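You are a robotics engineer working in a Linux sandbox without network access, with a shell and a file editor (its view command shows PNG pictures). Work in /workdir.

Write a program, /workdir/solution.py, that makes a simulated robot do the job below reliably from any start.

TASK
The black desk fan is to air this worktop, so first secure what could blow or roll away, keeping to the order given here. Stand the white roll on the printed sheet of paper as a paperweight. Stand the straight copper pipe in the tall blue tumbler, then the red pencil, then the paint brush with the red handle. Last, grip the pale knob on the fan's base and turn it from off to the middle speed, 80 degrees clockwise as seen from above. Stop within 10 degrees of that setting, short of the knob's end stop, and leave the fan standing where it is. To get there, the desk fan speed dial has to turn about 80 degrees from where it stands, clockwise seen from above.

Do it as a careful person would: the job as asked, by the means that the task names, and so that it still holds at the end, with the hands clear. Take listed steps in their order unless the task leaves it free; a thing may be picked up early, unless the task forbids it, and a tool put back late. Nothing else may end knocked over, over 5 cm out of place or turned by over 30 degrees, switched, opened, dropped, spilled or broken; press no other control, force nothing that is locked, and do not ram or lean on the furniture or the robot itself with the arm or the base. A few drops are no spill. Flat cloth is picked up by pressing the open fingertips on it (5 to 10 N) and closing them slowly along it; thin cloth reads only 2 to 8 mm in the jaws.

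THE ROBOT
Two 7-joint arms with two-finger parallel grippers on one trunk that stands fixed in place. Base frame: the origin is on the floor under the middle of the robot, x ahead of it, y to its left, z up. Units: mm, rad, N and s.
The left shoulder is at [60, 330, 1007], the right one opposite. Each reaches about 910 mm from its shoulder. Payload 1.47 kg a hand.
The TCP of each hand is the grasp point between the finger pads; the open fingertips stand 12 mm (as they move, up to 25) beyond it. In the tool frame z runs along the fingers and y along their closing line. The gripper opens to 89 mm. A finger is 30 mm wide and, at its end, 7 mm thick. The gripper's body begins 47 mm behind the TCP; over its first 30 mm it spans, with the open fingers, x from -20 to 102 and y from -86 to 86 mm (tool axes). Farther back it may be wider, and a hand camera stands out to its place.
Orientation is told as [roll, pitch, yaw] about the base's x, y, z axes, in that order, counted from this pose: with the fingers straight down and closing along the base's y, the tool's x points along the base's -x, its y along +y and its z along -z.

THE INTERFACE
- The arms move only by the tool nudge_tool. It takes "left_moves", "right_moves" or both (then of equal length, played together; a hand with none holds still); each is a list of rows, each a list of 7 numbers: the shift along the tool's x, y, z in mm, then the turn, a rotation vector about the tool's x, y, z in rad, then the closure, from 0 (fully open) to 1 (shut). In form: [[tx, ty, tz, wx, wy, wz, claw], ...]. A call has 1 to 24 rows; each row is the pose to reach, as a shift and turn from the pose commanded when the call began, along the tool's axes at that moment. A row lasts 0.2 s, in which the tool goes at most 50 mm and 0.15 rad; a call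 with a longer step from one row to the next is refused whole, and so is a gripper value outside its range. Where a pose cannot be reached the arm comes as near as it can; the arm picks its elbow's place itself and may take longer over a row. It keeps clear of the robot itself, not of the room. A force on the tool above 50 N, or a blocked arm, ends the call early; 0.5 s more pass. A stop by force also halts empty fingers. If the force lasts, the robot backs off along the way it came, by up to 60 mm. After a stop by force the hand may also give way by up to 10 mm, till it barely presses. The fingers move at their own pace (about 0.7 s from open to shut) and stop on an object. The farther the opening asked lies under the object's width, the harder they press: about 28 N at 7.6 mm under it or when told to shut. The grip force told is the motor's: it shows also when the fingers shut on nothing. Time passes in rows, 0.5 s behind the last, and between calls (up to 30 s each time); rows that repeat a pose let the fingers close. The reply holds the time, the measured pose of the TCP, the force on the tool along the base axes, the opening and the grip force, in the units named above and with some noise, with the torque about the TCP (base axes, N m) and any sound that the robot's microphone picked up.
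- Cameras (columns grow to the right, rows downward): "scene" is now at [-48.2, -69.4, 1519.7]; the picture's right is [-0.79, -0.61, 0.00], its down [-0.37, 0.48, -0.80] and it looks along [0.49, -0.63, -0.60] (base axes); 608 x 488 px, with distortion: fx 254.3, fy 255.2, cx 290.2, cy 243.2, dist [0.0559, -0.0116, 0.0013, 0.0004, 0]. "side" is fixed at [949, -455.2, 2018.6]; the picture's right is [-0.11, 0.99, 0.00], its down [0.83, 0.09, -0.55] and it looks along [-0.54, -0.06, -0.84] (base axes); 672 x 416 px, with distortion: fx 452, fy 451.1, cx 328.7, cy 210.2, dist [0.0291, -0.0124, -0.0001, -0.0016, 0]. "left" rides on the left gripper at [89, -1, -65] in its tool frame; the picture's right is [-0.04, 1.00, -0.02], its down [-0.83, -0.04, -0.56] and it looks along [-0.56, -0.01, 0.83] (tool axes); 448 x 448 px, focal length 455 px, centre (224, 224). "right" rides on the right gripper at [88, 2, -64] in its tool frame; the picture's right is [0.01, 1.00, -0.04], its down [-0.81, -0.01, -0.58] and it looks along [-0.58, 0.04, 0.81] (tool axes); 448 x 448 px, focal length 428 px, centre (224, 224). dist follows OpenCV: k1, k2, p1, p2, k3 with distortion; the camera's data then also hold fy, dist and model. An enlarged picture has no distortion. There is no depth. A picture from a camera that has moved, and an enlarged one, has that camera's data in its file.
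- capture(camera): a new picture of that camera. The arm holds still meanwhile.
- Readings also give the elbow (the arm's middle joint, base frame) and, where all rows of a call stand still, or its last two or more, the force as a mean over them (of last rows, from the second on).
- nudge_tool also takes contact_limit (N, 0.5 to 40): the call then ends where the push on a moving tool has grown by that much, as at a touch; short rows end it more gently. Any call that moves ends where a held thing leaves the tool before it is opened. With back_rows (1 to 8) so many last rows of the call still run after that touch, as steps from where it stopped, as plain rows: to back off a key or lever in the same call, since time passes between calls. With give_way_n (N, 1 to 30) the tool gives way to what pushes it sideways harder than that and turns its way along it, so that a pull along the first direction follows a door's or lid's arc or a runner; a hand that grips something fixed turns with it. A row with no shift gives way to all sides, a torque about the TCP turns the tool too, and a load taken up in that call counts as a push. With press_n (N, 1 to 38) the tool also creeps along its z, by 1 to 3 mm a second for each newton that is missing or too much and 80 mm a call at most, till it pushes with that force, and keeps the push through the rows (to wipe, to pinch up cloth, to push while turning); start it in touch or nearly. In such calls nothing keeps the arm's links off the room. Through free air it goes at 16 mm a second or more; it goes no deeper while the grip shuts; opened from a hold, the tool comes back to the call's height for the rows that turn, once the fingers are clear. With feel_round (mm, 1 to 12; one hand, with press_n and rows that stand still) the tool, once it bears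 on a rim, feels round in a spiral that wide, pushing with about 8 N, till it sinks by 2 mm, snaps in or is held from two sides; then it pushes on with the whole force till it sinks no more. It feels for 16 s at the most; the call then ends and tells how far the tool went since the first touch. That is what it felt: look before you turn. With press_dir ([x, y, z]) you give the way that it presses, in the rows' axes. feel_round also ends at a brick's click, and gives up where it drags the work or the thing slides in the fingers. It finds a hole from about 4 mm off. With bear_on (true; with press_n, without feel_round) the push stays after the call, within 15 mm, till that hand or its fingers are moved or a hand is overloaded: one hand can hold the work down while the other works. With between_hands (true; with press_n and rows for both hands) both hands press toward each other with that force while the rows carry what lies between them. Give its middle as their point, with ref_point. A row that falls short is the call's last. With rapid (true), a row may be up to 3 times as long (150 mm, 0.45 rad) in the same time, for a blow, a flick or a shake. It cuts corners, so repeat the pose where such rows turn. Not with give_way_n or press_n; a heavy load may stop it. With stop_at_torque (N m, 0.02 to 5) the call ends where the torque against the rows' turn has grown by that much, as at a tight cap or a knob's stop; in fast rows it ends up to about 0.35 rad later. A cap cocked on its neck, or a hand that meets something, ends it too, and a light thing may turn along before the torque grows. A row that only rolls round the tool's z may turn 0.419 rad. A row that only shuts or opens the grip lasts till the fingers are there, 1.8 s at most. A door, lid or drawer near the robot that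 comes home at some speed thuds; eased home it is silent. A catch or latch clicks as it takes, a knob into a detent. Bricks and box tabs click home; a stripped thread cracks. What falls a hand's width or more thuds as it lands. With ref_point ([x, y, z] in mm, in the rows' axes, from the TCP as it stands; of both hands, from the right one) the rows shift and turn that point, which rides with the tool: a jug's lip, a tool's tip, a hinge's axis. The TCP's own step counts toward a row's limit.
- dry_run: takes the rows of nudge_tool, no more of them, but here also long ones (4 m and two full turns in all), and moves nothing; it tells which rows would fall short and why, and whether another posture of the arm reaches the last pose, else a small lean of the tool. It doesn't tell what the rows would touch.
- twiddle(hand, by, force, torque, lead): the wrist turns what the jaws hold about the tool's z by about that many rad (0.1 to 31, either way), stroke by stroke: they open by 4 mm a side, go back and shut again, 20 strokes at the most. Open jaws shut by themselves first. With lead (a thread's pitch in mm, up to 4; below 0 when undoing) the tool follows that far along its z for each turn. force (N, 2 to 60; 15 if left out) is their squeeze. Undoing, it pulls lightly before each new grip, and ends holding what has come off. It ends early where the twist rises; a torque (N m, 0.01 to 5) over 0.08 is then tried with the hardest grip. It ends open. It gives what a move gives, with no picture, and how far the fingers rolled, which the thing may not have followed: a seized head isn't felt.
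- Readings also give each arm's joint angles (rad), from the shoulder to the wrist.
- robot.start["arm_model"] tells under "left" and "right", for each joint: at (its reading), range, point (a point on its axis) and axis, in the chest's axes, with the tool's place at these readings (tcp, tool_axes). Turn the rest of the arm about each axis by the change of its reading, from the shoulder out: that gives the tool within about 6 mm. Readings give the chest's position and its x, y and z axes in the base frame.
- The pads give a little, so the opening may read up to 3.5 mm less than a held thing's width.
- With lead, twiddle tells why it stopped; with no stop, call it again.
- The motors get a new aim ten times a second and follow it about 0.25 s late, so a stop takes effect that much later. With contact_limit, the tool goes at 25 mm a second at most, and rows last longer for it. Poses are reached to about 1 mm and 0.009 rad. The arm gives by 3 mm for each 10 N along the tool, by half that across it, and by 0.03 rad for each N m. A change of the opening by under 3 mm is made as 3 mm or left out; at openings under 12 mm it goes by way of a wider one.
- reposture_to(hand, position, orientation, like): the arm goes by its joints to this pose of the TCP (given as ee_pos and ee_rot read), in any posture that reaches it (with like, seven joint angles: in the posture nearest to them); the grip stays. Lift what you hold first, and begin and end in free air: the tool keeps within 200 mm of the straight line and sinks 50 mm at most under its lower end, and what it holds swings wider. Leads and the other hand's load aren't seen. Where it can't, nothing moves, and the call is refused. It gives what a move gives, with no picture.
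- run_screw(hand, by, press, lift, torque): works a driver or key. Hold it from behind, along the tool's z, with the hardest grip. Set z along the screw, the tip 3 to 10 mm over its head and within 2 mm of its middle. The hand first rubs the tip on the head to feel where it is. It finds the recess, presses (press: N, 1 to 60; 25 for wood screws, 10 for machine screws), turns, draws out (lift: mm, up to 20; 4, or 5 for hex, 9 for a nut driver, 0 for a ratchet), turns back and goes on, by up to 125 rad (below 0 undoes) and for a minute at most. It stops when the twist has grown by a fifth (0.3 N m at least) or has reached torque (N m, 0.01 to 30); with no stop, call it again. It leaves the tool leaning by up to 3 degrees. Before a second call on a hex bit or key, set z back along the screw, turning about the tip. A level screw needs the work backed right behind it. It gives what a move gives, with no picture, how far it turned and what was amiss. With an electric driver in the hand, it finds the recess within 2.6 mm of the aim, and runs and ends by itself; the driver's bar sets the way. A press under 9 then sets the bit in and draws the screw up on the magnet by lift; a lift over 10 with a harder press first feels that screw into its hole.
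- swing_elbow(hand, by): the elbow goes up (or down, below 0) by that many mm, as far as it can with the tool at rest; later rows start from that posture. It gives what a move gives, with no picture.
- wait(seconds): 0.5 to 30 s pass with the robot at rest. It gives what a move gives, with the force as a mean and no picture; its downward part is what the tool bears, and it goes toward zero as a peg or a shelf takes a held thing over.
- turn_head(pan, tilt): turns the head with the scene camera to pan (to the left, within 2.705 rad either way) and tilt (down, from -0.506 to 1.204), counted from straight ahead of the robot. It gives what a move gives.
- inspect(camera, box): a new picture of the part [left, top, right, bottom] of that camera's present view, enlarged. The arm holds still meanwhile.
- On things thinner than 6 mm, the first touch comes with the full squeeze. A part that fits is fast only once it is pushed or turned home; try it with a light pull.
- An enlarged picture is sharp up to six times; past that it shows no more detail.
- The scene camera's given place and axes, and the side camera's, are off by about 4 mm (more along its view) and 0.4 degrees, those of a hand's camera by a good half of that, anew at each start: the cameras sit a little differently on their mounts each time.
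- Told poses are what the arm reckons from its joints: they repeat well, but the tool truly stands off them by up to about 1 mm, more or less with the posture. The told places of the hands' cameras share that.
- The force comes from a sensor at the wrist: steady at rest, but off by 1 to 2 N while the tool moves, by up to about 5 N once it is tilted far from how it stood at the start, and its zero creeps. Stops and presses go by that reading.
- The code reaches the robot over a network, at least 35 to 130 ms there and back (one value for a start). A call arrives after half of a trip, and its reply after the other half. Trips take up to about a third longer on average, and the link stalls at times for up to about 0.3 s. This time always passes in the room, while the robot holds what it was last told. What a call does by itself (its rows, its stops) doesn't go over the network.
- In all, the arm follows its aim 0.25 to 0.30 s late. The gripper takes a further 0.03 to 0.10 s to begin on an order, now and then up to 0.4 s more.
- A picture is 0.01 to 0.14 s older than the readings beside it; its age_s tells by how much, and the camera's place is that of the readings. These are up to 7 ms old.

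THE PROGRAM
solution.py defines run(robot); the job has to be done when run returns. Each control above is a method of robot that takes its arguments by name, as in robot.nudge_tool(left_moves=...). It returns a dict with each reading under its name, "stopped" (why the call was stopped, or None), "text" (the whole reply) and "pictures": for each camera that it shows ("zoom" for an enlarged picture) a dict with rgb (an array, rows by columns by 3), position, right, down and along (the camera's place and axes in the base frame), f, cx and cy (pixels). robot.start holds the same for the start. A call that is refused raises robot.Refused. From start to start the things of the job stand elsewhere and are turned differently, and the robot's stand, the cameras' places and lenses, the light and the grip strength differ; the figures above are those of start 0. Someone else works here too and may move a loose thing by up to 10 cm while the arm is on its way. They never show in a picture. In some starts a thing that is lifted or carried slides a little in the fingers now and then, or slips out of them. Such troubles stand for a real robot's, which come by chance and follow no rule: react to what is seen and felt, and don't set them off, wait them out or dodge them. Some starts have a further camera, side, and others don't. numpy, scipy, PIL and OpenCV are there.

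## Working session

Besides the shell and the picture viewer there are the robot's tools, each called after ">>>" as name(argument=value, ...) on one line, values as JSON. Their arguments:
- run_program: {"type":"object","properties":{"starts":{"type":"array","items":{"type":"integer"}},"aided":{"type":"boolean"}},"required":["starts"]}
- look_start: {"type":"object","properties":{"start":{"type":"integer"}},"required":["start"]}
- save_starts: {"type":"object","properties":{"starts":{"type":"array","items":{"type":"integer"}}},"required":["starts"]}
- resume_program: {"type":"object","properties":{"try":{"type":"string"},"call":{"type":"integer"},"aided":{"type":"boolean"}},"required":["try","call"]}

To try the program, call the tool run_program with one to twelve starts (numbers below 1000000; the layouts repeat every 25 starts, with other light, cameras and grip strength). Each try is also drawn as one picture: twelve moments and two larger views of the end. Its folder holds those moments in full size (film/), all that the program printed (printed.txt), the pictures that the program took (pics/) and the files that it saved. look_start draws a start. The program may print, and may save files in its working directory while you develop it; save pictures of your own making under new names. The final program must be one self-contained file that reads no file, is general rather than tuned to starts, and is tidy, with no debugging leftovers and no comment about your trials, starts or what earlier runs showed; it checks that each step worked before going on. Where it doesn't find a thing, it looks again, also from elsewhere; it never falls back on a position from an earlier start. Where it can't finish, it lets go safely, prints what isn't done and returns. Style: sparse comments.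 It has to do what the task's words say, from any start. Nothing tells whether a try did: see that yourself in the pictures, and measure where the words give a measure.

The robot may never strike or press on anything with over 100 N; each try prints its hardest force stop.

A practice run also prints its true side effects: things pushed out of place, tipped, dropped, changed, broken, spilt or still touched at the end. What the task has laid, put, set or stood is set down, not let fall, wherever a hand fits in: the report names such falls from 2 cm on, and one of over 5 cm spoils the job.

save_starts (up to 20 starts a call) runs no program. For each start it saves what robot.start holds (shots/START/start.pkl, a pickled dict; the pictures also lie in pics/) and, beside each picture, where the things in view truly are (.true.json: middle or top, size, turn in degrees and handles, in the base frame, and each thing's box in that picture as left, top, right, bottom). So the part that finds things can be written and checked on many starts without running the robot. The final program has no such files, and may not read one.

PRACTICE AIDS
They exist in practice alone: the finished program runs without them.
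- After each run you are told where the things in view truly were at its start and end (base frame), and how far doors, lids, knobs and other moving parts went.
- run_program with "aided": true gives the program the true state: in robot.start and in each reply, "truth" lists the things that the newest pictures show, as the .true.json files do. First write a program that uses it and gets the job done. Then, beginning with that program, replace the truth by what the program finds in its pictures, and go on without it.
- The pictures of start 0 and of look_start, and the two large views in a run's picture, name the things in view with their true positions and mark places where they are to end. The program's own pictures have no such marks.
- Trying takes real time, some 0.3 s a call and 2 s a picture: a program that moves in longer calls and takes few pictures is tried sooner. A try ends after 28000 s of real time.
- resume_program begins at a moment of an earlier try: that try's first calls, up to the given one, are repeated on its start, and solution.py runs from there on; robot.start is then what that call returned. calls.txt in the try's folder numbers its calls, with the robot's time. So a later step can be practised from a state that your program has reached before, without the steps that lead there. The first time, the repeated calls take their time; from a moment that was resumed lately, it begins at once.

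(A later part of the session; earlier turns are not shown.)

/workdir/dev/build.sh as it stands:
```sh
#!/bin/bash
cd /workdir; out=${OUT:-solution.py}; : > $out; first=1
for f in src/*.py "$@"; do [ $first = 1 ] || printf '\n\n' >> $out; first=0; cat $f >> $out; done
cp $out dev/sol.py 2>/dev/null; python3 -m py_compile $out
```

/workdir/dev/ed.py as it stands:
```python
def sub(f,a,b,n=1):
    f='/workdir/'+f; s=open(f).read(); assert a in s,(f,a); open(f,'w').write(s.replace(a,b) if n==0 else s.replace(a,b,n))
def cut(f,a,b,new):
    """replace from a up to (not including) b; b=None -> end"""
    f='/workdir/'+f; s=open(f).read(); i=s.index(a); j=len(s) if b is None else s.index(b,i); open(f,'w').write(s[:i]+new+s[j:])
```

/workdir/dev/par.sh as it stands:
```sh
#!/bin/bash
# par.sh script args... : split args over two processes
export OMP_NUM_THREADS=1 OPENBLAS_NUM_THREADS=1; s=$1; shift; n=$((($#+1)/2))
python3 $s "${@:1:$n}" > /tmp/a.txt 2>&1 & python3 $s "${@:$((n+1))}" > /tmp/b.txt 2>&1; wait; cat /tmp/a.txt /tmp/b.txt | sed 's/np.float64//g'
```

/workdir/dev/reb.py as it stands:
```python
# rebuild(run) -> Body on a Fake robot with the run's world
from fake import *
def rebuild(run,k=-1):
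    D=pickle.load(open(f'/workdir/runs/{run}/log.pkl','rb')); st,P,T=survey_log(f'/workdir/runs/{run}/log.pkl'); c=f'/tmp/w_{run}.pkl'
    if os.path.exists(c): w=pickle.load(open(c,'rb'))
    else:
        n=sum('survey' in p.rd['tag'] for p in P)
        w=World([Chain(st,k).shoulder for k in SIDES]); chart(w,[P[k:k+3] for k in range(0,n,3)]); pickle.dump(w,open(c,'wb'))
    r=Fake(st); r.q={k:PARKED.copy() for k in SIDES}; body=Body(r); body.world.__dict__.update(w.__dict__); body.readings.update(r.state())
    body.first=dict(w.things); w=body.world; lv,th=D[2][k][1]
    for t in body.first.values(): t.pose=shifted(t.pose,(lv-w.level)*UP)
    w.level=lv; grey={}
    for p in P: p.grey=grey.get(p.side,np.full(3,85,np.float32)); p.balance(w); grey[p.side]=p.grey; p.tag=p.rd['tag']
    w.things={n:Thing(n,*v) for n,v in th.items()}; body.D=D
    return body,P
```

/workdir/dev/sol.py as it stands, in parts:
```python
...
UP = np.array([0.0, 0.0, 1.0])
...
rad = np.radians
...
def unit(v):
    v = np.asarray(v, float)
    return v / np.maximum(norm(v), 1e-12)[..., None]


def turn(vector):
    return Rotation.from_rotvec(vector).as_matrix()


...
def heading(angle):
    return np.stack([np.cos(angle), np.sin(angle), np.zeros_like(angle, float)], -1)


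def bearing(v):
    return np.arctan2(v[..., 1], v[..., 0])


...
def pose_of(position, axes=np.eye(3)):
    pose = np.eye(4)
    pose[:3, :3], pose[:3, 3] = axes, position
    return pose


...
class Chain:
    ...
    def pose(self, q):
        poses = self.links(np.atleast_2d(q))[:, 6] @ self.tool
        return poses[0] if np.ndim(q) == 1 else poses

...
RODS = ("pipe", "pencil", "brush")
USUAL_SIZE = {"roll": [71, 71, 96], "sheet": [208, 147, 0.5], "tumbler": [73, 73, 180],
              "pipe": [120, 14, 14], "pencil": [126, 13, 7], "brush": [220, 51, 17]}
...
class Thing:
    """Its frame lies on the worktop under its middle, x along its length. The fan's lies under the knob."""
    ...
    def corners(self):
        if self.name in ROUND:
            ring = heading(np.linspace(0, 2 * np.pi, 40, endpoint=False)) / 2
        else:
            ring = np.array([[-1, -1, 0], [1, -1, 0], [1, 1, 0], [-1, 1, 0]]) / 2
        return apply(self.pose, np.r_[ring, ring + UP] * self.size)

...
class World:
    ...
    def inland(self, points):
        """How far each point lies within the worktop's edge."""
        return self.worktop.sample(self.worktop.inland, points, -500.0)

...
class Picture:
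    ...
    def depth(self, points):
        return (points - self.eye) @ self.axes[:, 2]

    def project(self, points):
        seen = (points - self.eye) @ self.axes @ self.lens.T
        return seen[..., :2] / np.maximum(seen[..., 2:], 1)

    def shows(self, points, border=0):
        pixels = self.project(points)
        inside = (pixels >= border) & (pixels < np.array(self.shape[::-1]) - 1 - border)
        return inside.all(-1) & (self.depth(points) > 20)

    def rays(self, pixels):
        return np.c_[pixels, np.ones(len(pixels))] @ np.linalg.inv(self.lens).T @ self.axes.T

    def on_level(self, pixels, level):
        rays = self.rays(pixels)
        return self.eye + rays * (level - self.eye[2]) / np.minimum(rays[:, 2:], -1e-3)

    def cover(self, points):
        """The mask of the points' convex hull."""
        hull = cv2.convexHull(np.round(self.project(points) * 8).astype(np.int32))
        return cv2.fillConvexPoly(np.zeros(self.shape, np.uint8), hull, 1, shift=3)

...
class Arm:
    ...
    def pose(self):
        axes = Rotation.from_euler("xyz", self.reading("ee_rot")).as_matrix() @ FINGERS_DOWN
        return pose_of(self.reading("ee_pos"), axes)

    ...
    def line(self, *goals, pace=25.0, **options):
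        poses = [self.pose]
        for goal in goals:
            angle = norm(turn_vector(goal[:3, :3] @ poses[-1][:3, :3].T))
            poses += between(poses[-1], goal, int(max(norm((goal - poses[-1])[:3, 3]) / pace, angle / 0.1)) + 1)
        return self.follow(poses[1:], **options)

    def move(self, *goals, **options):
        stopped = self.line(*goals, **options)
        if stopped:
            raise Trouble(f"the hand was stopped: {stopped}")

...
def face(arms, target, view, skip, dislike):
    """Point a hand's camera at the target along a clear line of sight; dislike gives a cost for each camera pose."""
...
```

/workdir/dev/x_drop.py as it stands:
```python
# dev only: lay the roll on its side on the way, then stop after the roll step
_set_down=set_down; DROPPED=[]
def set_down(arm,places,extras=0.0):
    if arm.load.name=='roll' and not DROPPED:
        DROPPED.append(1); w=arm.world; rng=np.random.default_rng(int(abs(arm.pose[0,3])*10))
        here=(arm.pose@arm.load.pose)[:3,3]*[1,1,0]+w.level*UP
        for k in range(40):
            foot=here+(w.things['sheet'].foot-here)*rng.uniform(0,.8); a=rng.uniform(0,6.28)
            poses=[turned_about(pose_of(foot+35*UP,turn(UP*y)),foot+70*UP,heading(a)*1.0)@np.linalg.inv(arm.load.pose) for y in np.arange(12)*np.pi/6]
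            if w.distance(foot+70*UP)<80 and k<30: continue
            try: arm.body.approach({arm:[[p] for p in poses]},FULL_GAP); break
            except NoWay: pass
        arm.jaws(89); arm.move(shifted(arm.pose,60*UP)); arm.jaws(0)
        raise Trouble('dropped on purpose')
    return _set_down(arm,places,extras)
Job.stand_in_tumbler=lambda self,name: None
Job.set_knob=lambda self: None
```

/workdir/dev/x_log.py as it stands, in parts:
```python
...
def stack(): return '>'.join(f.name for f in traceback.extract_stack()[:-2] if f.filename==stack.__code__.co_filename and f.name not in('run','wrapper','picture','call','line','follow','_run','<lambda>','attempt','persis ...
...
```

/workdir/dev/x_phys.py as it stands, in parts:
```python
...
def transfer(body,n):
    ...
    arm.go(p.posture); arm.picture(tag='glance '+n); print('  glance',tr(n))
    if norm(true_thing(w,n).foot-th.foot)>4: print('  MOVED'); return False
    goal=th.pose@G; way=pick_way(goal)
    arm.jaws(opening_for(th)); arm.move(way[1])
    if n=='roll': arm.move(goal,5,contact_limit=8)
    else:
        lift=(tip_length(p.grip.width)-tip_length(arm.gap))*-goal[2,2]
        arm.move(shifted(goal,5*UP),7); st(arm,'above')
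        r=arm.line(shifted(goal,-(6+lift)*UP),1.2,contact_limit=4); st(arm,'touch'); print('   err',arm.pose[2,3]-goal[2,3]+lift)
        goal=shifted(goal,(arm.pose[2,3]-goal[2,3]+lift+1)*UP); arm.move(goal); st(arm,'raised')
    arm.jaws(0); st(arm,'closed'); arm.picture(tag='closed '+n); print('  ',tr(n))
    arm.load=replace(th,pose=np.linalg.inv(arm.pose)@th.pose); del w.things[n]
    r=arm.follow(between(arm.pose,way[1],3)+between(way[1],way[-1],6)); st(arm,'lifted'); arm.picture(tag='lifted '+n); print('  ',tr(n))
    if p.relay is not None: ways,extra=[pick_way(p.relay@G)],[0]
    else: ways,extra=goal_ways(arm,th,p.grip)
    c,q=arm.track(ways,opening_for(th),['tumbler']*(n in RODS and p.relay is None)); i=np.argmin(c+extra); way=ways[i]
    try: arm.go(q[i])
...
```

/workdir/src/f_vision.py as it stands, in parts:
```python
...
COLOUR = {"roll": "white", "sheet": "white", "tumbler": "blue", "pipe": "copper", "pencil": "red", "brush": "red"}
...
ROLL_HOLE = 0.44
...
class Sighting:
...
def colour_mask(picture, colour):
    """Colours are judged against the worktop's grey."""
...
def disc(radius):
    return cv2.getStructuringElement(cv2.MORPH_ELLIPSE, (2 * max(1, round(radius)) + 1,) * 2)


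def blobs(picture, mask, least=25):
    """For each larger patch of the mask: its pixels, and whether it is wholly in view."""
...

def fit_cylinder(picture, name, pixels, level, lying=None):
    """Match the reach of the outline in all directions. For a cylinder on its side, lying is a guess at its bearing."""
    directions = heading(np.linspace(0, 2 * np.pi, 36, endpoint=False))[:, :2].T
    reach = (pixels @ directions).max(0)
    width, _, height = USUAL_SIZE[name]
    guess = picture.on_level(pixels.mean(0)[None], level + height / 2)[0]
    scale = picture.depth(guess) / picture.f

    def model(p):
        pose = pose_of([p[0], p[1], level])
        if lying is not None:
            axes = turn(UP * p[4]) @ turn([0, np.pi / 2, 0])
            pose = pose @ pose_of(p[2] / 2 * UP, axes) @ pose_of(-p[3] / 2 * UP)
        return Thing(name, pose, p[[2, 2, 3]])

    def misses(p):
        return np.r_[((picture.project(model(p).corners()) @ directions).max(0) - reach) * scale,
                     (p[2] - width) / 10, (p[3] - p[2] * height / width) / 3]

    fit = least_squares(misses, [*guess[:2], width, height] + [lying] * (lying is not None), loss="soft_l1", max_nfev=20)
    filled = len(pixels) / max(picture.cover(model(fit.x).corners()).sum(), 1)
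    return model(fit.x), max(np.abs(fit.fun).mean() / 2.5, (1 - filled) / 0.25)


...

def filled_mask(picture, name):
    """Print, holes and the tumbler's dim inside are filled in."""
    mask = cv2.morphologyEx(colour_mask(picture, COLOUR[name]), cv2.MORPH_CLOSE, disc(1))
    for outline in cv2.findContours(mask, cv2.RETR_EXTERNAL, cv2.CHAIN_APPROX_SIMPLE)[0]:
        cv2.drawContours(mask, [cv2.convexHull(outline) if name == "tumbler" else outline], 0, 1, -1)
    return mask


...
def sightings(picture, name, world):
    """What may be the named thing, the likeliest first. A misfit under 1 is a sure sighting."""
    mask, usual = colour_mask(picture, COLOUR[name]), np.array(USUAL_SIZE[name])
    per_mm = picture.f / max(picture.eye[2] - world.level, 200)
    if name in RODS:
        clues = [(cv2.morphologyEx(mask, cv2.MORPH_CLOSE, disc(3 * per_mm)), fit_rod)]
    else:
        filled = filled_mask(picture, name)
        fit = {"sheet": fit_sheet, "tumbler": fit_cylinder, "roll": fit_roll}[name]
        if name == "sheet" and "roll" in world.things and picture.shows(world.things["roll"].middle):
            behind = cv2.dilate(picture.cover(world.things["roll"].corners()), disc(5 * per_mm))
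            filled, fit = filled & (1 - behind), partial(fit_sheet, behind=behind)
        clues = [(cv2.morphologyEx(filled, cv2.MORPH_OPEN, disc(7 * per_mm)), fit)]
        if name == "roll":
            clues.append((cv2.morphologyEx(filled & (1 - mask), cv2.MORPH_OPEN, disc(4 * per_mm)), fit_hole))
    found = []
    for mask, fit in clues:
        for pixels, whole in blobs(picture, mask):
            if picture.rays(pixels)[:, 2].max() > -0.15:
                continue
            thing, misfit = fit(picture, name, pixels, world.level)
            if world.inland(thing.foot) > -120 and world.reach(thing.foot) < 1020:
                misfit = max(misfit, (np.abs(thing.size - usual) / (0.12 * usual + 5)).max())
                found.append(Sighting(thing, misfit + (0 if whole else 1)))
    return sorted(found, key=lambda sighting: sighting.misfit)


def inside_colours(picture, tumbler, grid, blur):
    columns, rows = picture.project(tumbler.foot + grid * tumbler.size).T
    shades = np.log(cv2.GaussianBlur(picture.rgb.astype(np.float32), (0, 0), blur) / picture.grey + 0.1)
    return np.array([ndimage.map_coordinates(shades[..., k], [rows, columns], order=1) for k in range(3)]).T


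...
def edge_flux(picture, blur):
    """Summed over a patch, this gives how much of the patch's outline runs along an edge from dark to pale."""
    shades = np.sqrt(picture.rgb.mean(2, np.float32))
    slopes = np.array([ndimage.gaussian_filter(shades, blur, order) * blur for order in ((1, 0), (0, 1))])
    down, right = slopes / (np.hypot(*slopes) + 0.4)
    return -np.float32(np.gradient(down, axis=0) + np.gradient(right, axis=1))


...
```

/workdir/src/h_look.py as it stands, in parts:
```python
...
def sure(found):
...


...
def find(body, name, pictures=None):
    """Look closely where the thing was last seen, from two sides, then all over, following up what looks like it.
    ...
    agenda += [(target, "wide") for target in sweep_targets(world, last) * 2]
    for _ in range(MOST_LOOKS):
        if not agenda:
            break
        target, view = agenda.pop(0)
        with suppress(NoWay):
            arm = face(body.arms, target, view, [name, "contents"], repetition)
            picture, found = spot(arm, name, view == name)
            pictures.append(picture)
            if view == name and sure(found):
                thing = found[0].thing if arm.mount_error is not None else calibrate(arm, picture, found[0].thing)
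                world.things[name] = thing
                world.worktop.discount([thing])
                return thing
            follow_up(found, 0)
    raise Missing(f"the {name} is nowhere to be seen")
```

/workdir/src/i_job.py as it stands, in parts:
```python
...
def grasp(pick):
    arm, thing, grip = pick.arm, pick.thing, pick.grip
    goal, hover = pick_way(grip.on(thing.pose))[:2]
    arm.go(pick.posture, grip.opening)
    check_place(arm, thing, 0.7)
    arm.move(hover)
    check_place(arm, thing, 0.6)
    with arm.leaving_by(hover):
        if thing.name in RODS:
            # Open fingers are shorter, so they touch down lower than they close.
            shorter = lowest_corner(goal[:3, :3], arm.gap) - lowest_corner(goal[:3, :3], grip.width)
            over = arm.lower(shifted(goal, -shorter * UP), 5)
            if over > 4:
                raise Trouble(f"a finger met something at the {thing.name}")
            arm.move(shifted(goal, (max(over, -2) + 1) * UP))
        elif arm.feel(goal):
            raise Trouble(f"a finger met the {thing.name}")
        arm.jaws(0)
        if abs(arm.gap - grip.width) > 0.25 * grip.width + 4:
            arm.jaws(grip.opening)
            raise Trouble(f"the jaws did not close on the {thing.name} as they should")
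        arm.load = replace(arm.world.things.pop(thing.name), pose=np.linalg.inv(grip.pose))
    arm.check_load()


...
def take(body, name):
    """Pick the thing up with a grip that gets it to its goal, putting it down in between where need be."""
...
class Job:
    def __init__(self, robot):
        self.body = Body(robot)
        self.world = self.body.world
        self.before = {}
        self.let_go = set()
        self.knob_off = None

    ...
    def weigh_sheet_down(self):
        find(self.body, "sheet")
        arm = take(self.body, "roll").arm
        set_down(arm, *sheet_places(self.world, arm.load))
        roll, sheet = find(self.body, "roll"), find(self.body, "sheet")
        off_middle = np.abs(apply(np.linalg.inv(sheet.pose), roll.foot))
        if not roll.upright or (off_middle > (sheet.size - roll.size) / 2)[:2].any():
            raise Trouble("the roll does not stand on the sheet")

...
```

View /workdir/pics/t.png

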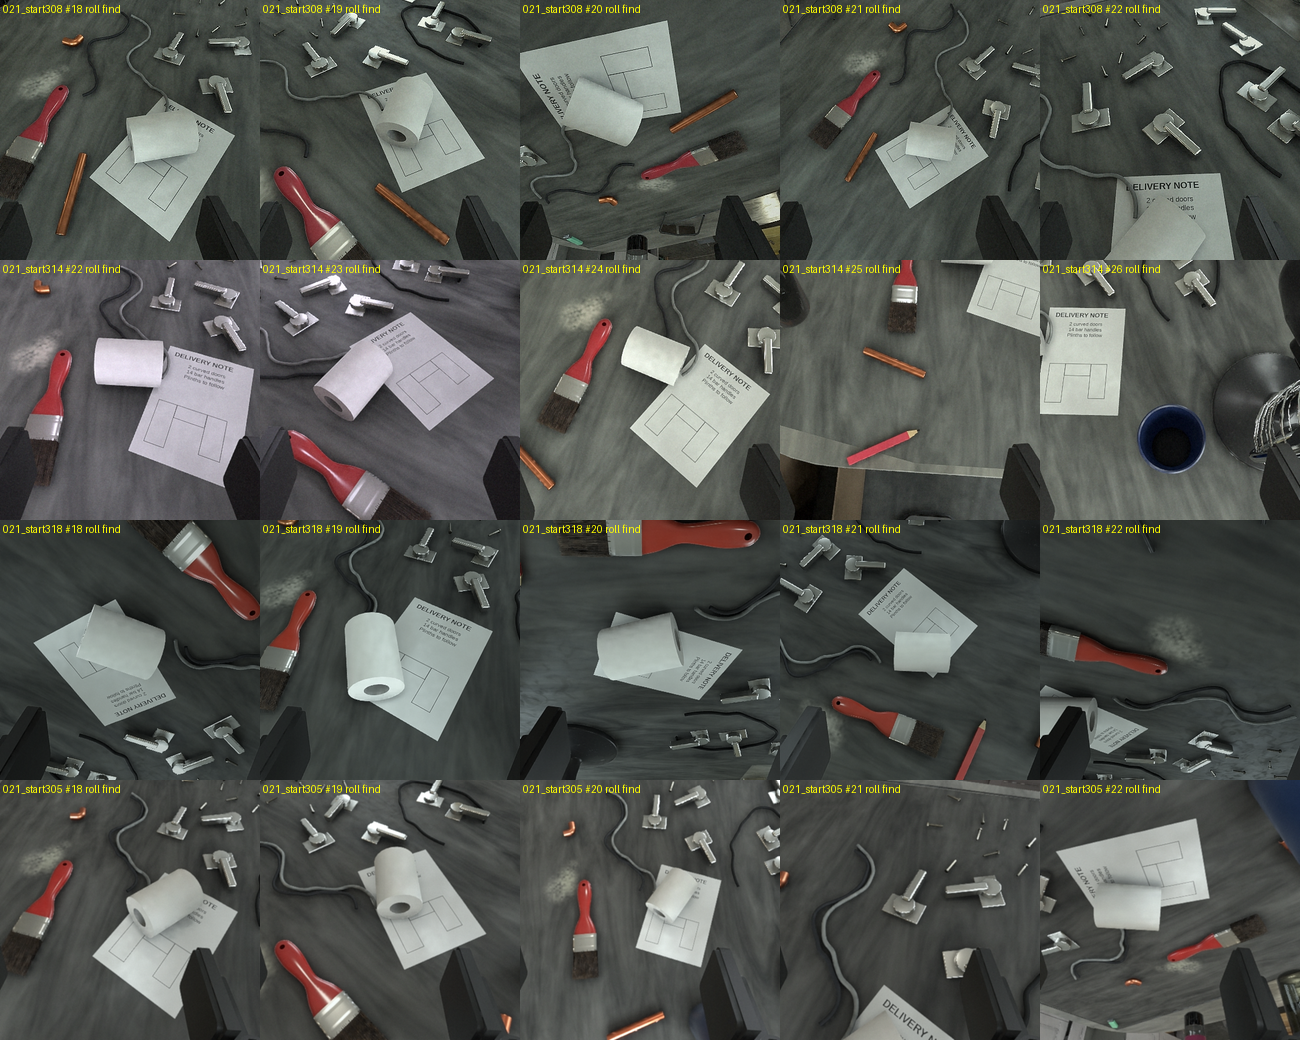

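```bash
cd /workdir/dev && python3 - <<'E'
from ed import *
f='src/f_vision.py'
cut(f,'def fit_cylinder(','def filled_mask(','''def fit_cylinder(picture, name, pixels, level):
    """Match the reach of a standing cylinder's outline in all directions."""
    directions = heading(np.linspace(0, 2 * np.pi, 36, endpoint=False))[:, :2].T
    reach = (pixels @ directions).max(0)
    width, _, height = USUAL_SIZE[name]
    guess = picture.on_level(pixels.mean(0)[None], level + height / 2)[0]
    scale = picture.depth(guess) / picture.f

    def model(p):
        return Thing(name, pose_of([p[0], p[1], level]), p[[2, 2, 3]])

    def misses(p):
        return np.r_[((picture.project(model(p).corners()) @ directions).max(0) - reach) * scale,
                     (p[2] - width) / 10, (p[3] - p[2] * height / width) / 3]

    fit = least_squares(misses, [*guess[:2], width, height], loss="soft_l1", max_nfev=20)
    filled = len(pixels) / max(picture.cover(model(fit.x).corners()).sum(), 1)
    return model(fit.x), max(np.abs(fit.fun).mean() / 2.5, (1 - filled) / 0.25)


def fit_roll(picture, name, pixels, level):
    """Its outline can be much the same standing or lying; the hole on top tells that it stands."""
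    roll, misfit = fit_cylinder(picture, name, pixels, level)
    hole = picture.cover(roll.foot + roll.size * UP + 8 * heading(np.arange(7.0)))
    return roll, misfit + ((hole & colour_mask(picture, "white")).sum() > 0.5 * hole.sum())


def slopes(picture, blur, floor):
    """The brightness slope down and to the right, nearing length 1 where it is well over the floor."""
    shades = np.sqrt(picture.rgb.mean(2, np.float32))
    slope = np.array([ndimage.gaussian_filter(shades, blur, order) * blur for order in ((1, 0), (0, 1))])
    return slope / (np.hypot(*slope) + floor)


def roll_edges():
    """Points on the edges of a roll of size 1 seen from x, their directions, and which show only with the end face."""
    ring = heading(rad(np.arange(-75, 285, 15))) / 2
    flanks = [heading(rad(side)) / 2 + z * UP for side, z in product((-84, 84), np.linspace(-0.45, 0.45, 10))]
    points = np.r_[ring[:11] - UP / 2, ring + UP / 2, ring[::2] * ROLL_HOLE + UP / 2]
    directions = np.r_[unit(np.cross(UP, points)), [UP] * len(flanks)]
    return np.r_[points, flanks], directions, np.repeat([False, True, False], [22, 25, len(flanks)])


def edge_support(picture, slope, middles, axes, sizes):
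    """For each guess at the roll, how well its edges follow those of the picture."""
    points, directions, on_face = roll_edges()
    facing = ((picture.eye - middles) * axes).sum(1, keepdims=True)
    across = unit(np.cross(axes, picture.eye - middles))
    frames = np.stack([np.cross(across, axes), across, axes * np.sign(facing)], 1)
    points = middles[:, None] + (points * sizes[:, None]) @ frames
    pixels = picture.project(points)
    x, y = unit(picture.project(points + directions @ frames) - pixels).T
    down, right = [ndimage.map_coordinates(part * (picture.hidden == 0), pixels.T[::-1], order=1) for part in slope]
    support = np.abs(right * y - down * x) - np.abs(right * x + down * y)
    return np.average(support.T, 1, ~on_face | (np.abs(facing) > sizes[:, 2:]))


def trace_roll(pictures, world, rng):
    """Find the roll, standing or lying, by its edges in several pictures; this also works against the white sheet."""
    size = world.things["roll"].size if "roll" in world.things else np.array(USUAL_SIZE["roll"])
    white = np.concatenate([picture.on_level(np.argwhere(filled_mask(picture, "roll"))[:, ::-1], world.level + 40)
                            for picture in pictures])
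    white = white[(world.inland(white) > -120) & (world.reach(white) < 1020)]
    if not len(white):
        return []

    def rolls(guesses):
        x, y, yaw, scale, lying = guesses.T
        middles = np.c_[x, y, world.level + scale * np.where(lying, size[0], size[2]) / 2]
        return middles, np.where(lying[:, None], heading(yaw), UP), scale[:, None] * size

    count = 16000
    guesses = np.c_[rng.choice(white[:, :2], count), rng.uniform(0, np.pi, count), np.ones(count), rng.random(count) < 0.85]
    for blur, spread in ((3.5, 5), (2.5, 2.5), (1.8, 1.2), (1.4, 0.5), (1.4, 0)):
        support = np.array([edge_support(picture, slopes(picture, blur, 0.04), *rolls(guesses)) for picture in pictures])
        best = np.argsort(-support.sum(0))[:80]
        guesses = np.repeat(guesses[best], 40, 0) + spread * rng.normal(0, [1, 1, 0.025, 0.003, 0], (3200, 5))
    middle, axis, size = [part[0] for part in rolls(guesses)]
    roll = Thing("roll", pose_of(middle - axis * size[2] / 2, turn(np.cross(UP, axis) * np.pi / 2)), size)
    trace_roll.support = support[:, best[0]]
    second = np.sort(np.r_[0, support[:, best[0]]])[-2]
    return [Sighting(roll, (1 - second) / 0.55)]


''')
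cut(f,'''    mask, usual = colour_mask(picture, COLOUR[name]), np.array(USUAL_SIZE[name])''','def inside_colours(','''    usual, per_mm = np.array(USUAL_SIZE[name]), picture.f / max(picture.eye[2] - world.level, 200)
    if name in RODS:
        mask, fit = cv2.morphologyEx(colour_mask(picture, COLOUR[name]), cv2.MORPH_CLOSE, disc(3 * per_mm)), fit_rod
    else:
        mask, fit = filled_mask(picture, name), {"sheet": fit_sheet, "tumbler": fit_cylinder, "roll": fit_roll}[name]
        if name == "sheet" and "roll" in world.things and picture.shows(world.things["roll"].middle):
            behind = cv2.dilate(picture.cover(world.things["roll"].corners()), disc(5 * per_mm))
            mask, fit = mask & (1 - behind), partial(fit_sheet, behind=behind)
        mask = cv2.morphologyEx(mask, cv2.MORPH_OPEN, disc(7 * per_mm))
    found = []
    for pixels, whole in blobs(picture, mask):
        if picture.rays(pixels)[:, 2].max() < -0.15:
            thing, misfit = fit(picture, name, pixels, world.level)
            if world.inland(thing.foot) > -120 and world.reach(thing.foot) < 1020:
                misfit = max(misfit, (np.abs(thing.size - usual) / (0.12 * usual + 5)).max())
                found.append(Sighting(thing, misfit + (0 if whole else 1)))
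    return sorted(found, key=lambda sighting: sighting.misfit)


''')
cut(f,'''    shades = np.sqrt(picture.rgb.mean(2, np.float32))
    slopes = np''','    return -np.float32(np.gradient','''    down, right = slopes(picture, blur, 0.4)
''')
E
cd .. && dev/build.sh && cd dev && cat > t25.py <<'E'
from reb import *
np.set_printoptions(precision=2,suppress=True,linewidth=200)
TR={'021_start308':(793,537),'021_start314':(887,-37),'021_start318':(392,924),'021_start305':(793,577),'021_start300':(511.5,-851)}
for run in sys.argv[1:]:
    body,P=rebuild(run,0); w=body.world; w.things['roll']=body.first['roll']
    R=[p for i,p in enumerate(P) if p.tag.startswith('roll') and i>(20 if '314' in run else 16)][:16]
    for j in range(1,len(R)+1,1):
      for n in ((2,) if j>3 else (j,)):
        t=time.time(); s=trace_roll(R[j-n:j],w,body.rng)[0]; r=s.thing
        print(run[-3:],j,(r.middle[:2]-TR[run]).round(),'UP' if r.upright else round(np.degrees(bearing(r.pose[:3,2]))%180),r.size[1:].round(),trace_roll.support,f'{time.time()-t:.1f}s')
E
./par.sh t25.py 021_start308 021_start314 021_start318 021_start305 021_start300 | paste - - 
```

```text
308 1 [-0.  0.] 120 [69. 94.] [0.74] 0.8s	308 2 [-0. -0.] 120 [69. 94.] [0.69 0.63] 1.5s
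308 3 [-1. -0.] 120 [69. 94.] [0.7  0.62 0.76] 2.3s	308 4 [-1. -0.] 120 [69. 94.] [0.78 0.73] 1.6s
308 5 [-0. -1.] 120 [69. 94.] [0.72 0.33] 1.7s	308 6 [ 0. -1.] 121 [70. 95.] [0.35 0.7 ] 1.5s
308 7 [ 1. -1.] 121 [69. 95.] [0.7 0. ] 1.4s	308 8 [ 46. 237.] 95 [67. 91.] [0.36 0.  ] 1.4s
308 9 [-1. -1.] 121 [68. 93.] [0.   0.79] 1.4s	308 10 [-1. -0.] 120 [69. 94.] [0.77 0.46] 1.6s
308 11 [-1. -1.] 119 [69. 94.] [0.45 0.7 ] 1.6s	308 12 [-3. -3.] 119 [68. 94.] [0.75 0.73] 1.6s
308 13 [-2. -3.] 119 [69. 94.] [0.73 0.14] 1.6s	308 14 [-2. -0.] 120 [69. 94.] [0.26 0.72] 1.4s
308 15 [-2.  0.] 121 [69. 94.] [0.71 0.77] 1.6s	308 16 [-2.  1.] 121 [69. 94.] [0.77 0.08] 1.6s
314 1 [-2. -1.] 87 [ 73. 100.] [0.89] 0.9s	314 2 [-2. -0.] 87 [ 73. 100.] [0.87 0.8 ] 1.6s
314 3 [-1. -1.] 86 [ 73. 100.] [0.85 0.79 0.86] 2.7s	314 4 [ 1. -1.] 85 [ 73. 101.] [0.88 0.22] 1.7s
314 5 [-129.  -57.] 69 [ 75. 103.] [0.63 0.01] 1.7s	314 6 [ -55. -151.] 67 [72. 98.] [0.42 0.  ] 1.6s
314 7 [-155. -107.] 70 [71. 97.] [0.   0.53] 1.6s	314 8 [-155. -107.] 69 [70. 97.] [0.53 0.  ] 1.5s
314 9 [0. 2.] 86 [ 73. 100.] [0.   0.93] 1.6s	314 10 [1. 3.] 87 [ 73. 101.] [0.89 0.81] 1.8s
314 11 [2. 3.] 86 [ 74. 101.] [0.84 0.  ] 1.6s	314 12 [-358. -426.] 52 [ 73. 100.] [0.   0.43] 1.3s
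314 13 [-358. -426.] 53 [ 73. 100.] [0.43 0.  ] 1.8s	314 14 [-238. -439.] 169 [ 73. 100.] [0.   0.44] 1.3s
314 15 [-193. -734.] 69 [ 74. 101.] [0.19 0.25] 1.2s	314 16 [-180. -947.] 57 [ 73. 101.] [0.13 0.42] 1.5s
318 1 [ 0. -1.] 107 [69. 94.] [0.75] 0.9s	318 2 [-0. -0.] 107 [69. 93.] [0.73 0.85] 1.7s
318 3 [-0. -0.] 107 [69. 93.] [0.72 0.86 0.73] 2.5s	318 4 [-0.  0.] 108 [68. 93.] [0.74 0.82] 1.3s
318 5 [0. 1.] 108 [69. 94.] [0.85 0.24] 1.4s	318 6 [-150.  -28.] 71 [69. 93.] [0.19 0.27] 1.1s
318 7 [-157.  -26.] 87 [65. 88.] [0.4 0. ] 1.1s	318 8 [109. 161.] 74 [69. 94.] [0.19 0.38] 1.5s
318 9 [-0.  2.] 107 [69. 93.] [0.   0.68] 1.6s	318 10 [0. 2.] 107 [68. 93.] [0.68 0.  ] 1.2s
318 11 [ 84. -34.] 70 [68. 93.] [0.   0.43] 1.2s	318 12 [ 84. -34.] 70 [68. 92.] [0.43 0.  ] 1.4s
318 13 [ -79. -301.] 85 [69. 93.] [0.   0.38] 1.4s	318 14 [87. 27.] 158 [67. 91.] [0.   0.48] 1.4s
318 15 [88. 27.] 158 [66. 89.] [0.47 0.01] 1.4s	318 16 [ -42. -278.] 87 [70. 95.] [0.   0.38] 1.5s
305 1 [-1.  1.] 145 [69. 93.] [0.72] 0.8s	305 2 [-1.  1.] 145 [69. 93.] [0.71 0.71] 1.5s
305 3 [-1.  1.] 145 [69. 92.] [0.71 0.71 0.57] 2.3s	305 4 [-1.  0.] 144 [69. 93.] [0.55 0.15] 1.5s
305 5 [-1.  1.] 143 [69. 93.] [0.15 0.66] 1.4s	305 6 [-2. -0.] 144 [69. 92.] [0.63 0.72] 1.5s
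305 7 [-2.  0.] 145 [68. 91.] [0.73 0.74] 1.5s	305 8 [-1. -0.] 144 [69. 92.] [0.72 0.66] 1.5s
305 9 [-0.  1.] 146 [70. 93.] [0.65 0.6 ] 1.4s	305 10 [-1.  1.] 145 [69. 93.] [0.61 0.69] 1.3s
305 11 [-0.  1.] 145 [69. 93.] [0.69 0.61] 1.6s	305 12 [-0.  1.] 142 [68. 91.] [0.59 0.17] 1.4s
305 13 [116. -49.] 163 [68. 91.] [0.37 0.21] 1.2s	305 14 [-8. -1.] 141 [72. 97.] [0.05 0.7 ] 1.4s
305 15 [-0.  1.] 143 [70. 94.] [0.62 0.65] 1.4s	305 16 [-1.  1.] 145 [70. 94.] [0.7  0.57] 1.8s
300 1 [-3. -1.] 94 [72. 98.] [0.93] 1.1s	300 2 [-3. -1.] 93 [72. 98.] [0.92 0.85] 1.7s
300 3 [-3. -0.] 93 [72. 98.] [0.92 0.86 0.76] 2.7s	300 4 [-3.  1.] 95 [72. 98.] [0.78 0.33] 1.8s
300 5 [-5.  0.] 94 [71. 97.] [0.3  0.44] 1.6s	300 6 [-5.  1.] 93 [72. 98.] [0.47 0.19] 1.6s
300 7 [ 188. -265.] 52 [69. 95.] [0.15 0.29] 1.6s	300 8 [ -33. -406.] 99 [71. 97.] [0.21 0.3 ] 1.6s
300 9 [ 0. -1.] 94 [72. 98.] [0.   0.84] 1.5s	300 10 [ 0. -1.] 94 [72. 98.] [0.83 0.05] 1.7s
300 11 [-3. -4.] 93 [72. 98.] [0.06 0.82] 1.6s	300 12 [-4. -4.] 93 [72. 99.] [0.8  0.44] 1.6s
300 13 [-322. -293.] 162 [70. 95.] [0.   0.37] 1.4s	300 14 [-3. -1.] 94 [72. 98.] [0.   0.85] 1.6s
300 15 [-2. -2.] 93 [72. 98.] [0.77 0.82] 1.7s	300 16 [-2. -2.] 93 [72. 98.] [0.85 0.77] 1.7s
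```

```bash
cd /workdir/dev && cat > t26.py <<'E'
from reb import *
import re
np.set_printoptions(precision=2,suppress=True,linewidth=200)
for run in sys.argv[1:]:
    body,P=rebuild(run,-1); w=body.world; end=w.things.get('roll'); w.things['roll']=body.first.get('roll',end)
    i=max(i for i,p in enumerate(P) if p.tag.startswith('roll find'))
    if not P[i+1].tag.startswith('sheet'): continue
    s=trace_roll(P[i:i+2],w,body.rng)[0]; r=s.thing
    print(run[-3:],(r.middle-w.things['sheet'].middle)[:2].round(),(r.middle-end.middle)[:2].round(),'UP' if r.upright else 'LYING',(r.size-w.things['roll'].size)[1:].round(),trace_roll.support)
E
./par.sh t26.py $(cd ../runs; ls -d 020* 017*) | paste - -
```

```text
300 [-1. -1.] [ 2. -5.] UP [1. 1.] [0.74 0.8 ]	301 [2. 2.] [4. 3.] UP [0. 0.] [0.74 0.83]
302 [ 8. -1.] [4. 1.] UP [1. 1.] [0.66 0.75]	303 [-1.  1.] [2. 1.] UP [-1. -1.] [0.59 0.68]
304 [2. 1.] [ 3. -3.] UP [-0. -0.] [0.77 0.79]	305 [-0.  1.] [ 3. -1.] UP [-1. -1.] [0.66 0.7 ]
306 [-0.  1.] [-2. -3.] UP [1. 1.] [0.68 0.71]	307 [0. 3.] [1. 0.] UP [-1. -2.] [0.71 0.61]
Traceback (most recent call last):	  File "/workdir/dev/t26.py", line 7, in <module>
IndexError: list index out of range	311 [0. 0.] [4. 1.] UP [-1. -1.] [0.62 0.81]
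312 [-1.  1.] [ 2. -1.] UP [-1. -1.] [0.69 0.72]	315 [-1. -2.] [-0. -1.] UP [-1. -1.] [0.68 0.67]
316 [1. 1.] [2. 3.] UP [-0. -1.] [0.7 0.8]	317 [-1.  0.] [2. 3.] UP [0. 0.] [0.73 0.79]
318 [ 1. -0.] [3. 1.] UP [-1. -2.] [0.72 0.71]	319 [1. 1.] [ 3. -2.] UP [-0. -1.] [0.68 0.71]
320 [-1.  1.] [1. 2.] UP [0. 0.] [0.73 0.8 ]	321 [3. 2.] [ 4. -1.] UP [0. 0.] [0.79 0.64]
322 [-0. -1.] [-0. -2.] UP [-1. -2.] [0.7 0.7]	323 [-2.  2.] [3. 0.] UP [-1. -1.] [0.67 0.63]
```

```bash
cd /workdir/dev && python3 - <<'E'
from ed import *
f='src/f_vision.py'
sub(f,'''    trace_roll.support = support[:, best[0]]
    second = np.sort(np.r_[0, support[:, best[0]]])[-2]
    return [Sighting(roll, (1 - second) / 0.55)]
''','''    second, first = np.sort(np.r_[0, support[:, best[0]]])[-2:]
    return [Sighting(roll, max((1 - second) / 0.55, (0.58 - first) / 0.04))]
''')
f='src/h_look.py'
sub(f,'''            pictures.append(picture)
            if view == name and sure(found):''','''            pictures.append(picture)
            if name == "roll" and not sure(found):
                found = trace_roll(pictures[-3:], world, body.rng)
            if view == name and sure(found):''')
f='src/i_job.py'
sub(f,'''        find(self.body, "sheet")
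        arm = take(self.body, "roll").arm
''','''        if "roll" in self.handled:
            find(self.body, "roll")
        find(self.body, "sheet")
        self.handled.add("roll")
        arm = take(self.body, "roll").arm
''')
sub(f,'self.let_go','self.handled',0)
sub('dev/x_drop.py','arm.move(shifted','arm.line(shifted')
E
cd ..; dev/build.sh dev/x_log.py dev/x_drop.py
```

```text
(no output)
```

>>> run_program(starts=[308,305,318,311,316,313])

```text
start 308: the program ran to its end; ended at 141 s after 91 calls; force stops 0; side effects: none; picture: runs/022_start308/film.png
truly, at the start (base frame, mm): masking film roll middle [768.0, 848.0, 944.0], turned -151.0 degrees; delivery note middle [778.0, 519.0, 897.0], its own corners [[697.0, 619.0, 897.0], [657.0, 476.0, 897.0], [859.0, 419.0, 897.0], [899.0, 561.0, 897.0]], 100% lying open; copper pipe offcut middle [674.0, 634.0, 904.0], turned 11.0 degrees; tall tumbler middle [540.0, 832.0, 987.0], turned -95.0 degrees; carpenters pencil middle [477.0, 877.0, 900.0], turned 87.0 degrees; paint brush middle [740.0, 739.0, 905.0], turned -176.0 degrees; desk fan speed dial middle [539.0, 193.0, 944.0], turned to 0.0 degrees (shut 0.0, open 120.0); desk fan vanes middle [565.0, 204.0, 1162.0], turned to 0.0 degrees (shut 0.0, open 180.0); desk fan middle [604.0, 220.0, 1096.0], turned -68.0 degrees
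truly, at the end (base frame, mm): masking film roll middle [788.0, 509.0, 944.0], turned -115.0 degrees; delivery note middle [789.0, 511.0, 897.0], its own corners [[715.0, 616.0, 897.0], [665.0, 476.0, 897.0], [863.0, 406.0, 897.0], [913.0, 546.0, 897.0]], 100% lying open; copper pipe offcut middle [674.0, 634.0, 904.0], turned 11.0 degrees; tall tumbler middle [540.0, 832.0, 987.0], turned -95.0 degrees; carpenters pencil middle [477.0, 877.0, 900.0], turned 87.0 degrees; paint brush middle [740.0, 739.0, 905.0], turned -176.0 degrees; desk fan speed dial middle [539.0, 193.0, 944.0], turned to 0.0 degrees (shut 0.0, open 120.0)
truly, parts that move: desk fan speed dial turns from 0 (shut) to 120 (open) degrees: 0 at the start, 0 to 0 on the way, 0 at the end; desk fan vanes turns from 0 (shut) to 180 (open) degrees: 0 at the start, 0 to 0 on the way, 0 at the end; shallow glass cupboard door turns from 0 (shut) to 100 (open) degrees: 19.7 at the start, 19.7 to 19.7 on the way, 19.7 at the end

start 305: the program ran to its end; ended at 175 s after 99 calls; force stops 0; side effects: none; picture: runs/022_start305/film.png
truly, at the start (base frame, mm): masking film roll middle [710.0, 886.0, 922.0], turned 78.0 degrees; delivery note middle [766.0, 554.0, 875.0], its own corners [[687.0, 649.0, 875.0], [650.0, 511.0, 875.0], [845.0, 459.0, 875.0], [882.0, 597.0, 875.0]], 100% lying open; copper pipe offcut middle [535.0, 650.0, 882.0], turned -68.0 degrees; tall tumbler middle [543.0, 512.0, 962.0], turned -176.0 degrees; carpenters pencil middle [442.0, 690.0, 878.0], turned 129.0 degrees; paint brush middle [728.0, 763.0, 883.0], turned -175.0 degrees; desk fan speed dial middle [563.0, 217.0, 921.0], turned to 0.0 degrees (shut 0.0, open 120.0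); desk fan vanes middle [585.0, 234.0, 1130.0], turned to 0.0 degrees (shut 0.0, open 180.0)
truly, at the end (base frame, mm): masking film roll middle [771.0, 570.0, 922.0], turned 47.0 degrees; delivery note middle [767.0, 551.0, 875.0], its own corners [[685.0, 644.0, 875.0], [652.0, 506.0, 875.0], [849.0, 459.0, 875.0], [882.0, 597.0, 875.0]], 100% lying open; copper pipe offcut middle [535.0, 650.0, 882.0], turned -68.0 degrees; tall tumbler middle [543.0, 512.0, 962.0], turned -176.0 degrees; carpenters pencil middle [442.0, 690.0, 878.0], turned 129.0 degrees; paint brush middle [728.0, 763.0, 883.0], turned -175.0 degrees; desk fan speed dial middle [563.0, 217.0, 921.0], turned to 0.0 degrees (shut 0.0, open 120.0)
truly, parts that move: desk fan speed dial turns from 0 (shut) to 120 (open) degrees: 0 at the start, 0 to 0 on the way, 0 at the end; desk fan vanes turns from 0 (shut) to 180 (open) degrees: 0 at the start, 0 to 0 on the way, 0 at the end; shallow china cupboard door turns from 0 (shut) to 100 (open) degrees: 0 at the start, 0 to 0 on the way, 0 at the end

start 318: the program ran to its end; ended at 219 s after 121 calls; force stops 0; side effects: none; picture: runs/022_start318/film.png
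truly, at the start (base frame, mm): masking film roll middle [155.0, 915.0, 876.0], turned -159.0 degrees; delivery note middle [460.0, 955.0, 829.0], its own corners [[361.0, 889.0, 829.0], [489.0, 840.0, 829.0], [558.0, 1022.0, 829.0], [430.0, 1070.0, 829.0]], 100% lying open; copper pipe offcut middle [362.0, 666.0, 836.0], turned 167.0 degrees; tall tumbler middle [534.0, 656.0, 912.0], turned 73.0 degrees; carpenters pencil middle [262.0, 784.0, 832.0], turned -8.0 degrees; paint brush middle [256.0, 940.0, 837.0], turned -91.0 degrees; desk fan speed dial middle [736.0, 702.0, 873.0], turned to 0.0 degrees (shut 0.0, open 120.0); drink shaker lid middle [-8.0, 808.0, 1006.0], turned -109.0 degrees; drink shaker middle [-8.0, 808.0, 904.0], turned -109.0 degrees
truly, at the end (base frame, mm): masking film roll middle [461.0, 960.0, 876.0], turned 140.0 degrees; delivery note middle [460.0, 958.0, 829.0], its own corners [[359.0, 896.0, 829.0], [485.0, 842.0, 829.0], [561.0, 1021.0, 829.0], [434.0, 1075.0, 829.0]], 100% lying open; copper pipe offcut middle [362.0, 666.0, 836.0], turned 167.0 degrees; tall tumbler middle [534.0, 656.0, 912.0], turned 73.0 degrees; carpenters pencil middle [262.0, 784.0, 832.0], turned -8.0 degrees; paint brush middle [255.0, 940.0, 837.0], turned -91.0 degrees; desk fan speed dial middle [736.0, 702.0, 873.0], turned to 0.0 degrees (shut 0.0, open 120.0)
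truly, parts that move: desk fan speed dial turns from 0 (shut) to 120 (open) degrees: 0 at the start, 0 to 0 on the way, 0 at the end; desk fan vanes turns from 0 (shut) to 180 (open) degrees: 0 at the start, 0 to 0 on the way, 0 at the end; shallow glass cupboard door turns from 0 (shut) to 100 (open) degrees: 0 at the start, 0 to 0 on the way, 0 at the end

start 311: the program ran to its end; ended at 185 s after 106 calls; force stops 0; side effects: none; picture: runs/022_start311/film.png
truly, at the start (base frame, mm): masking film roll middle [814.0, 394.0, 969.0], turned 17.0 degrees; delivery note middle [807.0, 38.0, 922.0], its own corners [[725.0, 141.0, 921.0], [683.0, -5.0, 921.0], [890.0, -64.0, 922.0], [932.0, 82.0, 921.0]], 100% lying open; copper pipe offcut middle [512.0, 296.0, 929.0], turned 49.0 degrees; tall tumbler middle [489.0, 6.0, 1014.0], turned 34.0 degrees; carpenters pencil middle [484.0, 100.0, 925.0], turned 4.0 degrees; paint brush middle [813.0, 277.0, 930.0], turned -168.0 degrees; desk fan speed dial middle [574.0, -238.0, 970.0], turned to 0.0 degrees (shut 0.0, open 120.0); desk fan vanes middle [600.0, -253.0, 1193.0], turned to 0.0 degrees (shut 0.0, open 180.0)
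truly, at the end (base frame, mm): masking film roll middle [806.0, 40.0, 970.0], turned -7.0 degrees; delivery note middle [808.0, 38.0, 922.0], its own corners [[725.0, 141.0, 921.0], [683.0, -5.0, 921.0], [890.0, -64.0, 922.0], [932.0, 82.0, 921.0]], 100% lying open; copper pipe offcut middle [512.0, 296.0, 929.0], turned 49.0 degrees; tall tumbler middle [489.0, 6.0, 1014.0], turned 34.0 degrees; carpenters pencil middle [484.0, 100.0, 925.0], turned 4.0 degrees; paint brush middle [813.0, 277.0, 930.0], turned -168.0 degrees; desk fan speed dial middle [574.0, -238.0, 970.0], turned to 0.0 degrees (shut 0.0, open 120.0)
truly, parts that move: desk fan speed dial turns from 0 (shut) to 120 (open) degrees: 0 at the start, 0 to 0 on the way, 0 at the end; desk fan vanes turns from 0 (shut) to 180 (open) degrees: 0 at the start, 0 to 0 on the way, 0 at the end

start 316: the program ran to its end; ended at 255 s after 123 calls; force stops 0; side effects: none; picture: runs/022_start316/film.png
truly, at the start (base frame, mm): masking film roll middle [401.0, 848.0, 1003.0], turned -130.0 degrees; delivery note middle [631.0, 554.0, 954.0], its own corners [[498.0, 573.0, 954.0], [568.0, 434.0, 954.0], [765.0, 534.0, 955.0], [695.0, 673.0, 954.0]], 100% lying open; copper pipe offcut middle [364.0, 461.0, 962.0], turned -5.0 degrees; tall tumbler middle [528.0, 309.0, 1049.0], turned -66.0 degrees; carpenters pencil middle [285.0, 379.0, 958.0], turned 165.0 degrees; paint brush middle [463.0, 766.0, 963.0], turned 56.0 degrees; desk fan speed dial middle [642.0, 178.0, 1004.0], turned to 0.0 degrees (shut 0.0, open 120.0)
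truly, at the end (base frame, mm): masking film roll middle [632.0, 552.0, 1004.0], turned 144.0 degrees; delivery note middle [632.0, 552.0, 954.0], its own corners [[499.0, 572.0, 954.0], [569.0, 433.0, 954.0], [766.0, 532.0, 955.0], [696.0, 671.0, 954.0]], 100% lying open; copper pipe offcut middle [364.0, 461.0, 962.0], turned -5.0 degrees; tall tumbler middle [528.0, 309.0, 1049.0], turned -66.0 degrees; carpenters pencil middle [285.0, 379.0, 958.0], turned 165.0 degrees; paint brush middle [463.0, 766.0, 963.0], turned 56.0 degrees; desk fan speed dial middle [642.0, 178.0, 1004.0], turned to 0.0 degrees (shut 0.0, open 120.0)
truly, parts that move: desk fan speed dial turns from 0 (shut) to 120 (open) degrees: 0 at the start, 0 to 0 on the way, 0 at the end; desk fan vanes turns from 0 (shut) to 180 (open) degrees: 0 at the start, 0 to 0 on the way, 0 at the end

start 313: the program ran to its end; ended at 155 s after 92 calls; force stops 0; side effects: none; picture: runs/022_start313/film.png
truly, at the start (base frame, mm): masking film roll middle [753.0, -810.0, 906.0], turned 93.0 degrees; delivery note middle [388.0, -833.0, 858.0], its own corners [[491.0, -769.0, 858.0], [362.0, -714.0, 858.0], [285.0, -897.0, 858.0], [413.0, -951.0, 858.0]], 100% lying open; copper pipe offcut middle [703.0, -666.0, 865.0], turned 88.0 degrees; tall tumbler middle [427.0, -665.0, 943.0], turned 36.0 degrees; carpenters pencil middle [617.0, -628.0, 861.0], turned -55.0 degrees; paint brush middle [639.0, -900.0, 866.0], turned -99.0 degrees; desk fan speed dial middle [77.0, -578.0, 903.0], turned to 0.0 degrees (shut 0.0, open 120.0); desk fan vanes middle [86.0, -603.0, 1108.0], turned to 0.0 degrees (shut 0.0, open 180.0)
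truly, at the end (base frame, mm): masking film roll middle [381.0, -841.0, 906.0], turned 40.0 degrees; delivery note middle [380.0, -840.0, 858.0], its own corners [[484.0, -778.0, 858.0], [356.0, -721.0, 858.0], [276.0, -903.0, 858.0], [404.0, -959.0, 858.0]], 100% lying open; copper pipe offcut middle [703.0, -666.0, 865.0], turned 88.0 degrees; tall tumbler middle [427.0, -665.0, 943.0], turned 36.0 degrees; carpenters pencil middle [617.0, -628.0, 861.0], turned -55.0 degrees; paint brush middle [639.0, -900.0, 866.0], turned -99.0 degrees; desk fan speed dial middle [77.0, -578.0, 903.0], turned to 0.0 degrees (shut 0.0, open 120.0)
truly, parts that move: desk fan speed dial turns from 0 (shut) to 120 (open) degrees: 0 at the start, 0 to 0 on the way, 0 at the end; desk fan vanes turns from 0 (shut) to 180 (open) degrees: 0 at the start, 0 to 0 on the way, 0 at the end; shallow china cupboard door turns from 0 (shut) to 100 (open) degrees: 0 at the start, 0 to 0 on the way, 0 at the end
```

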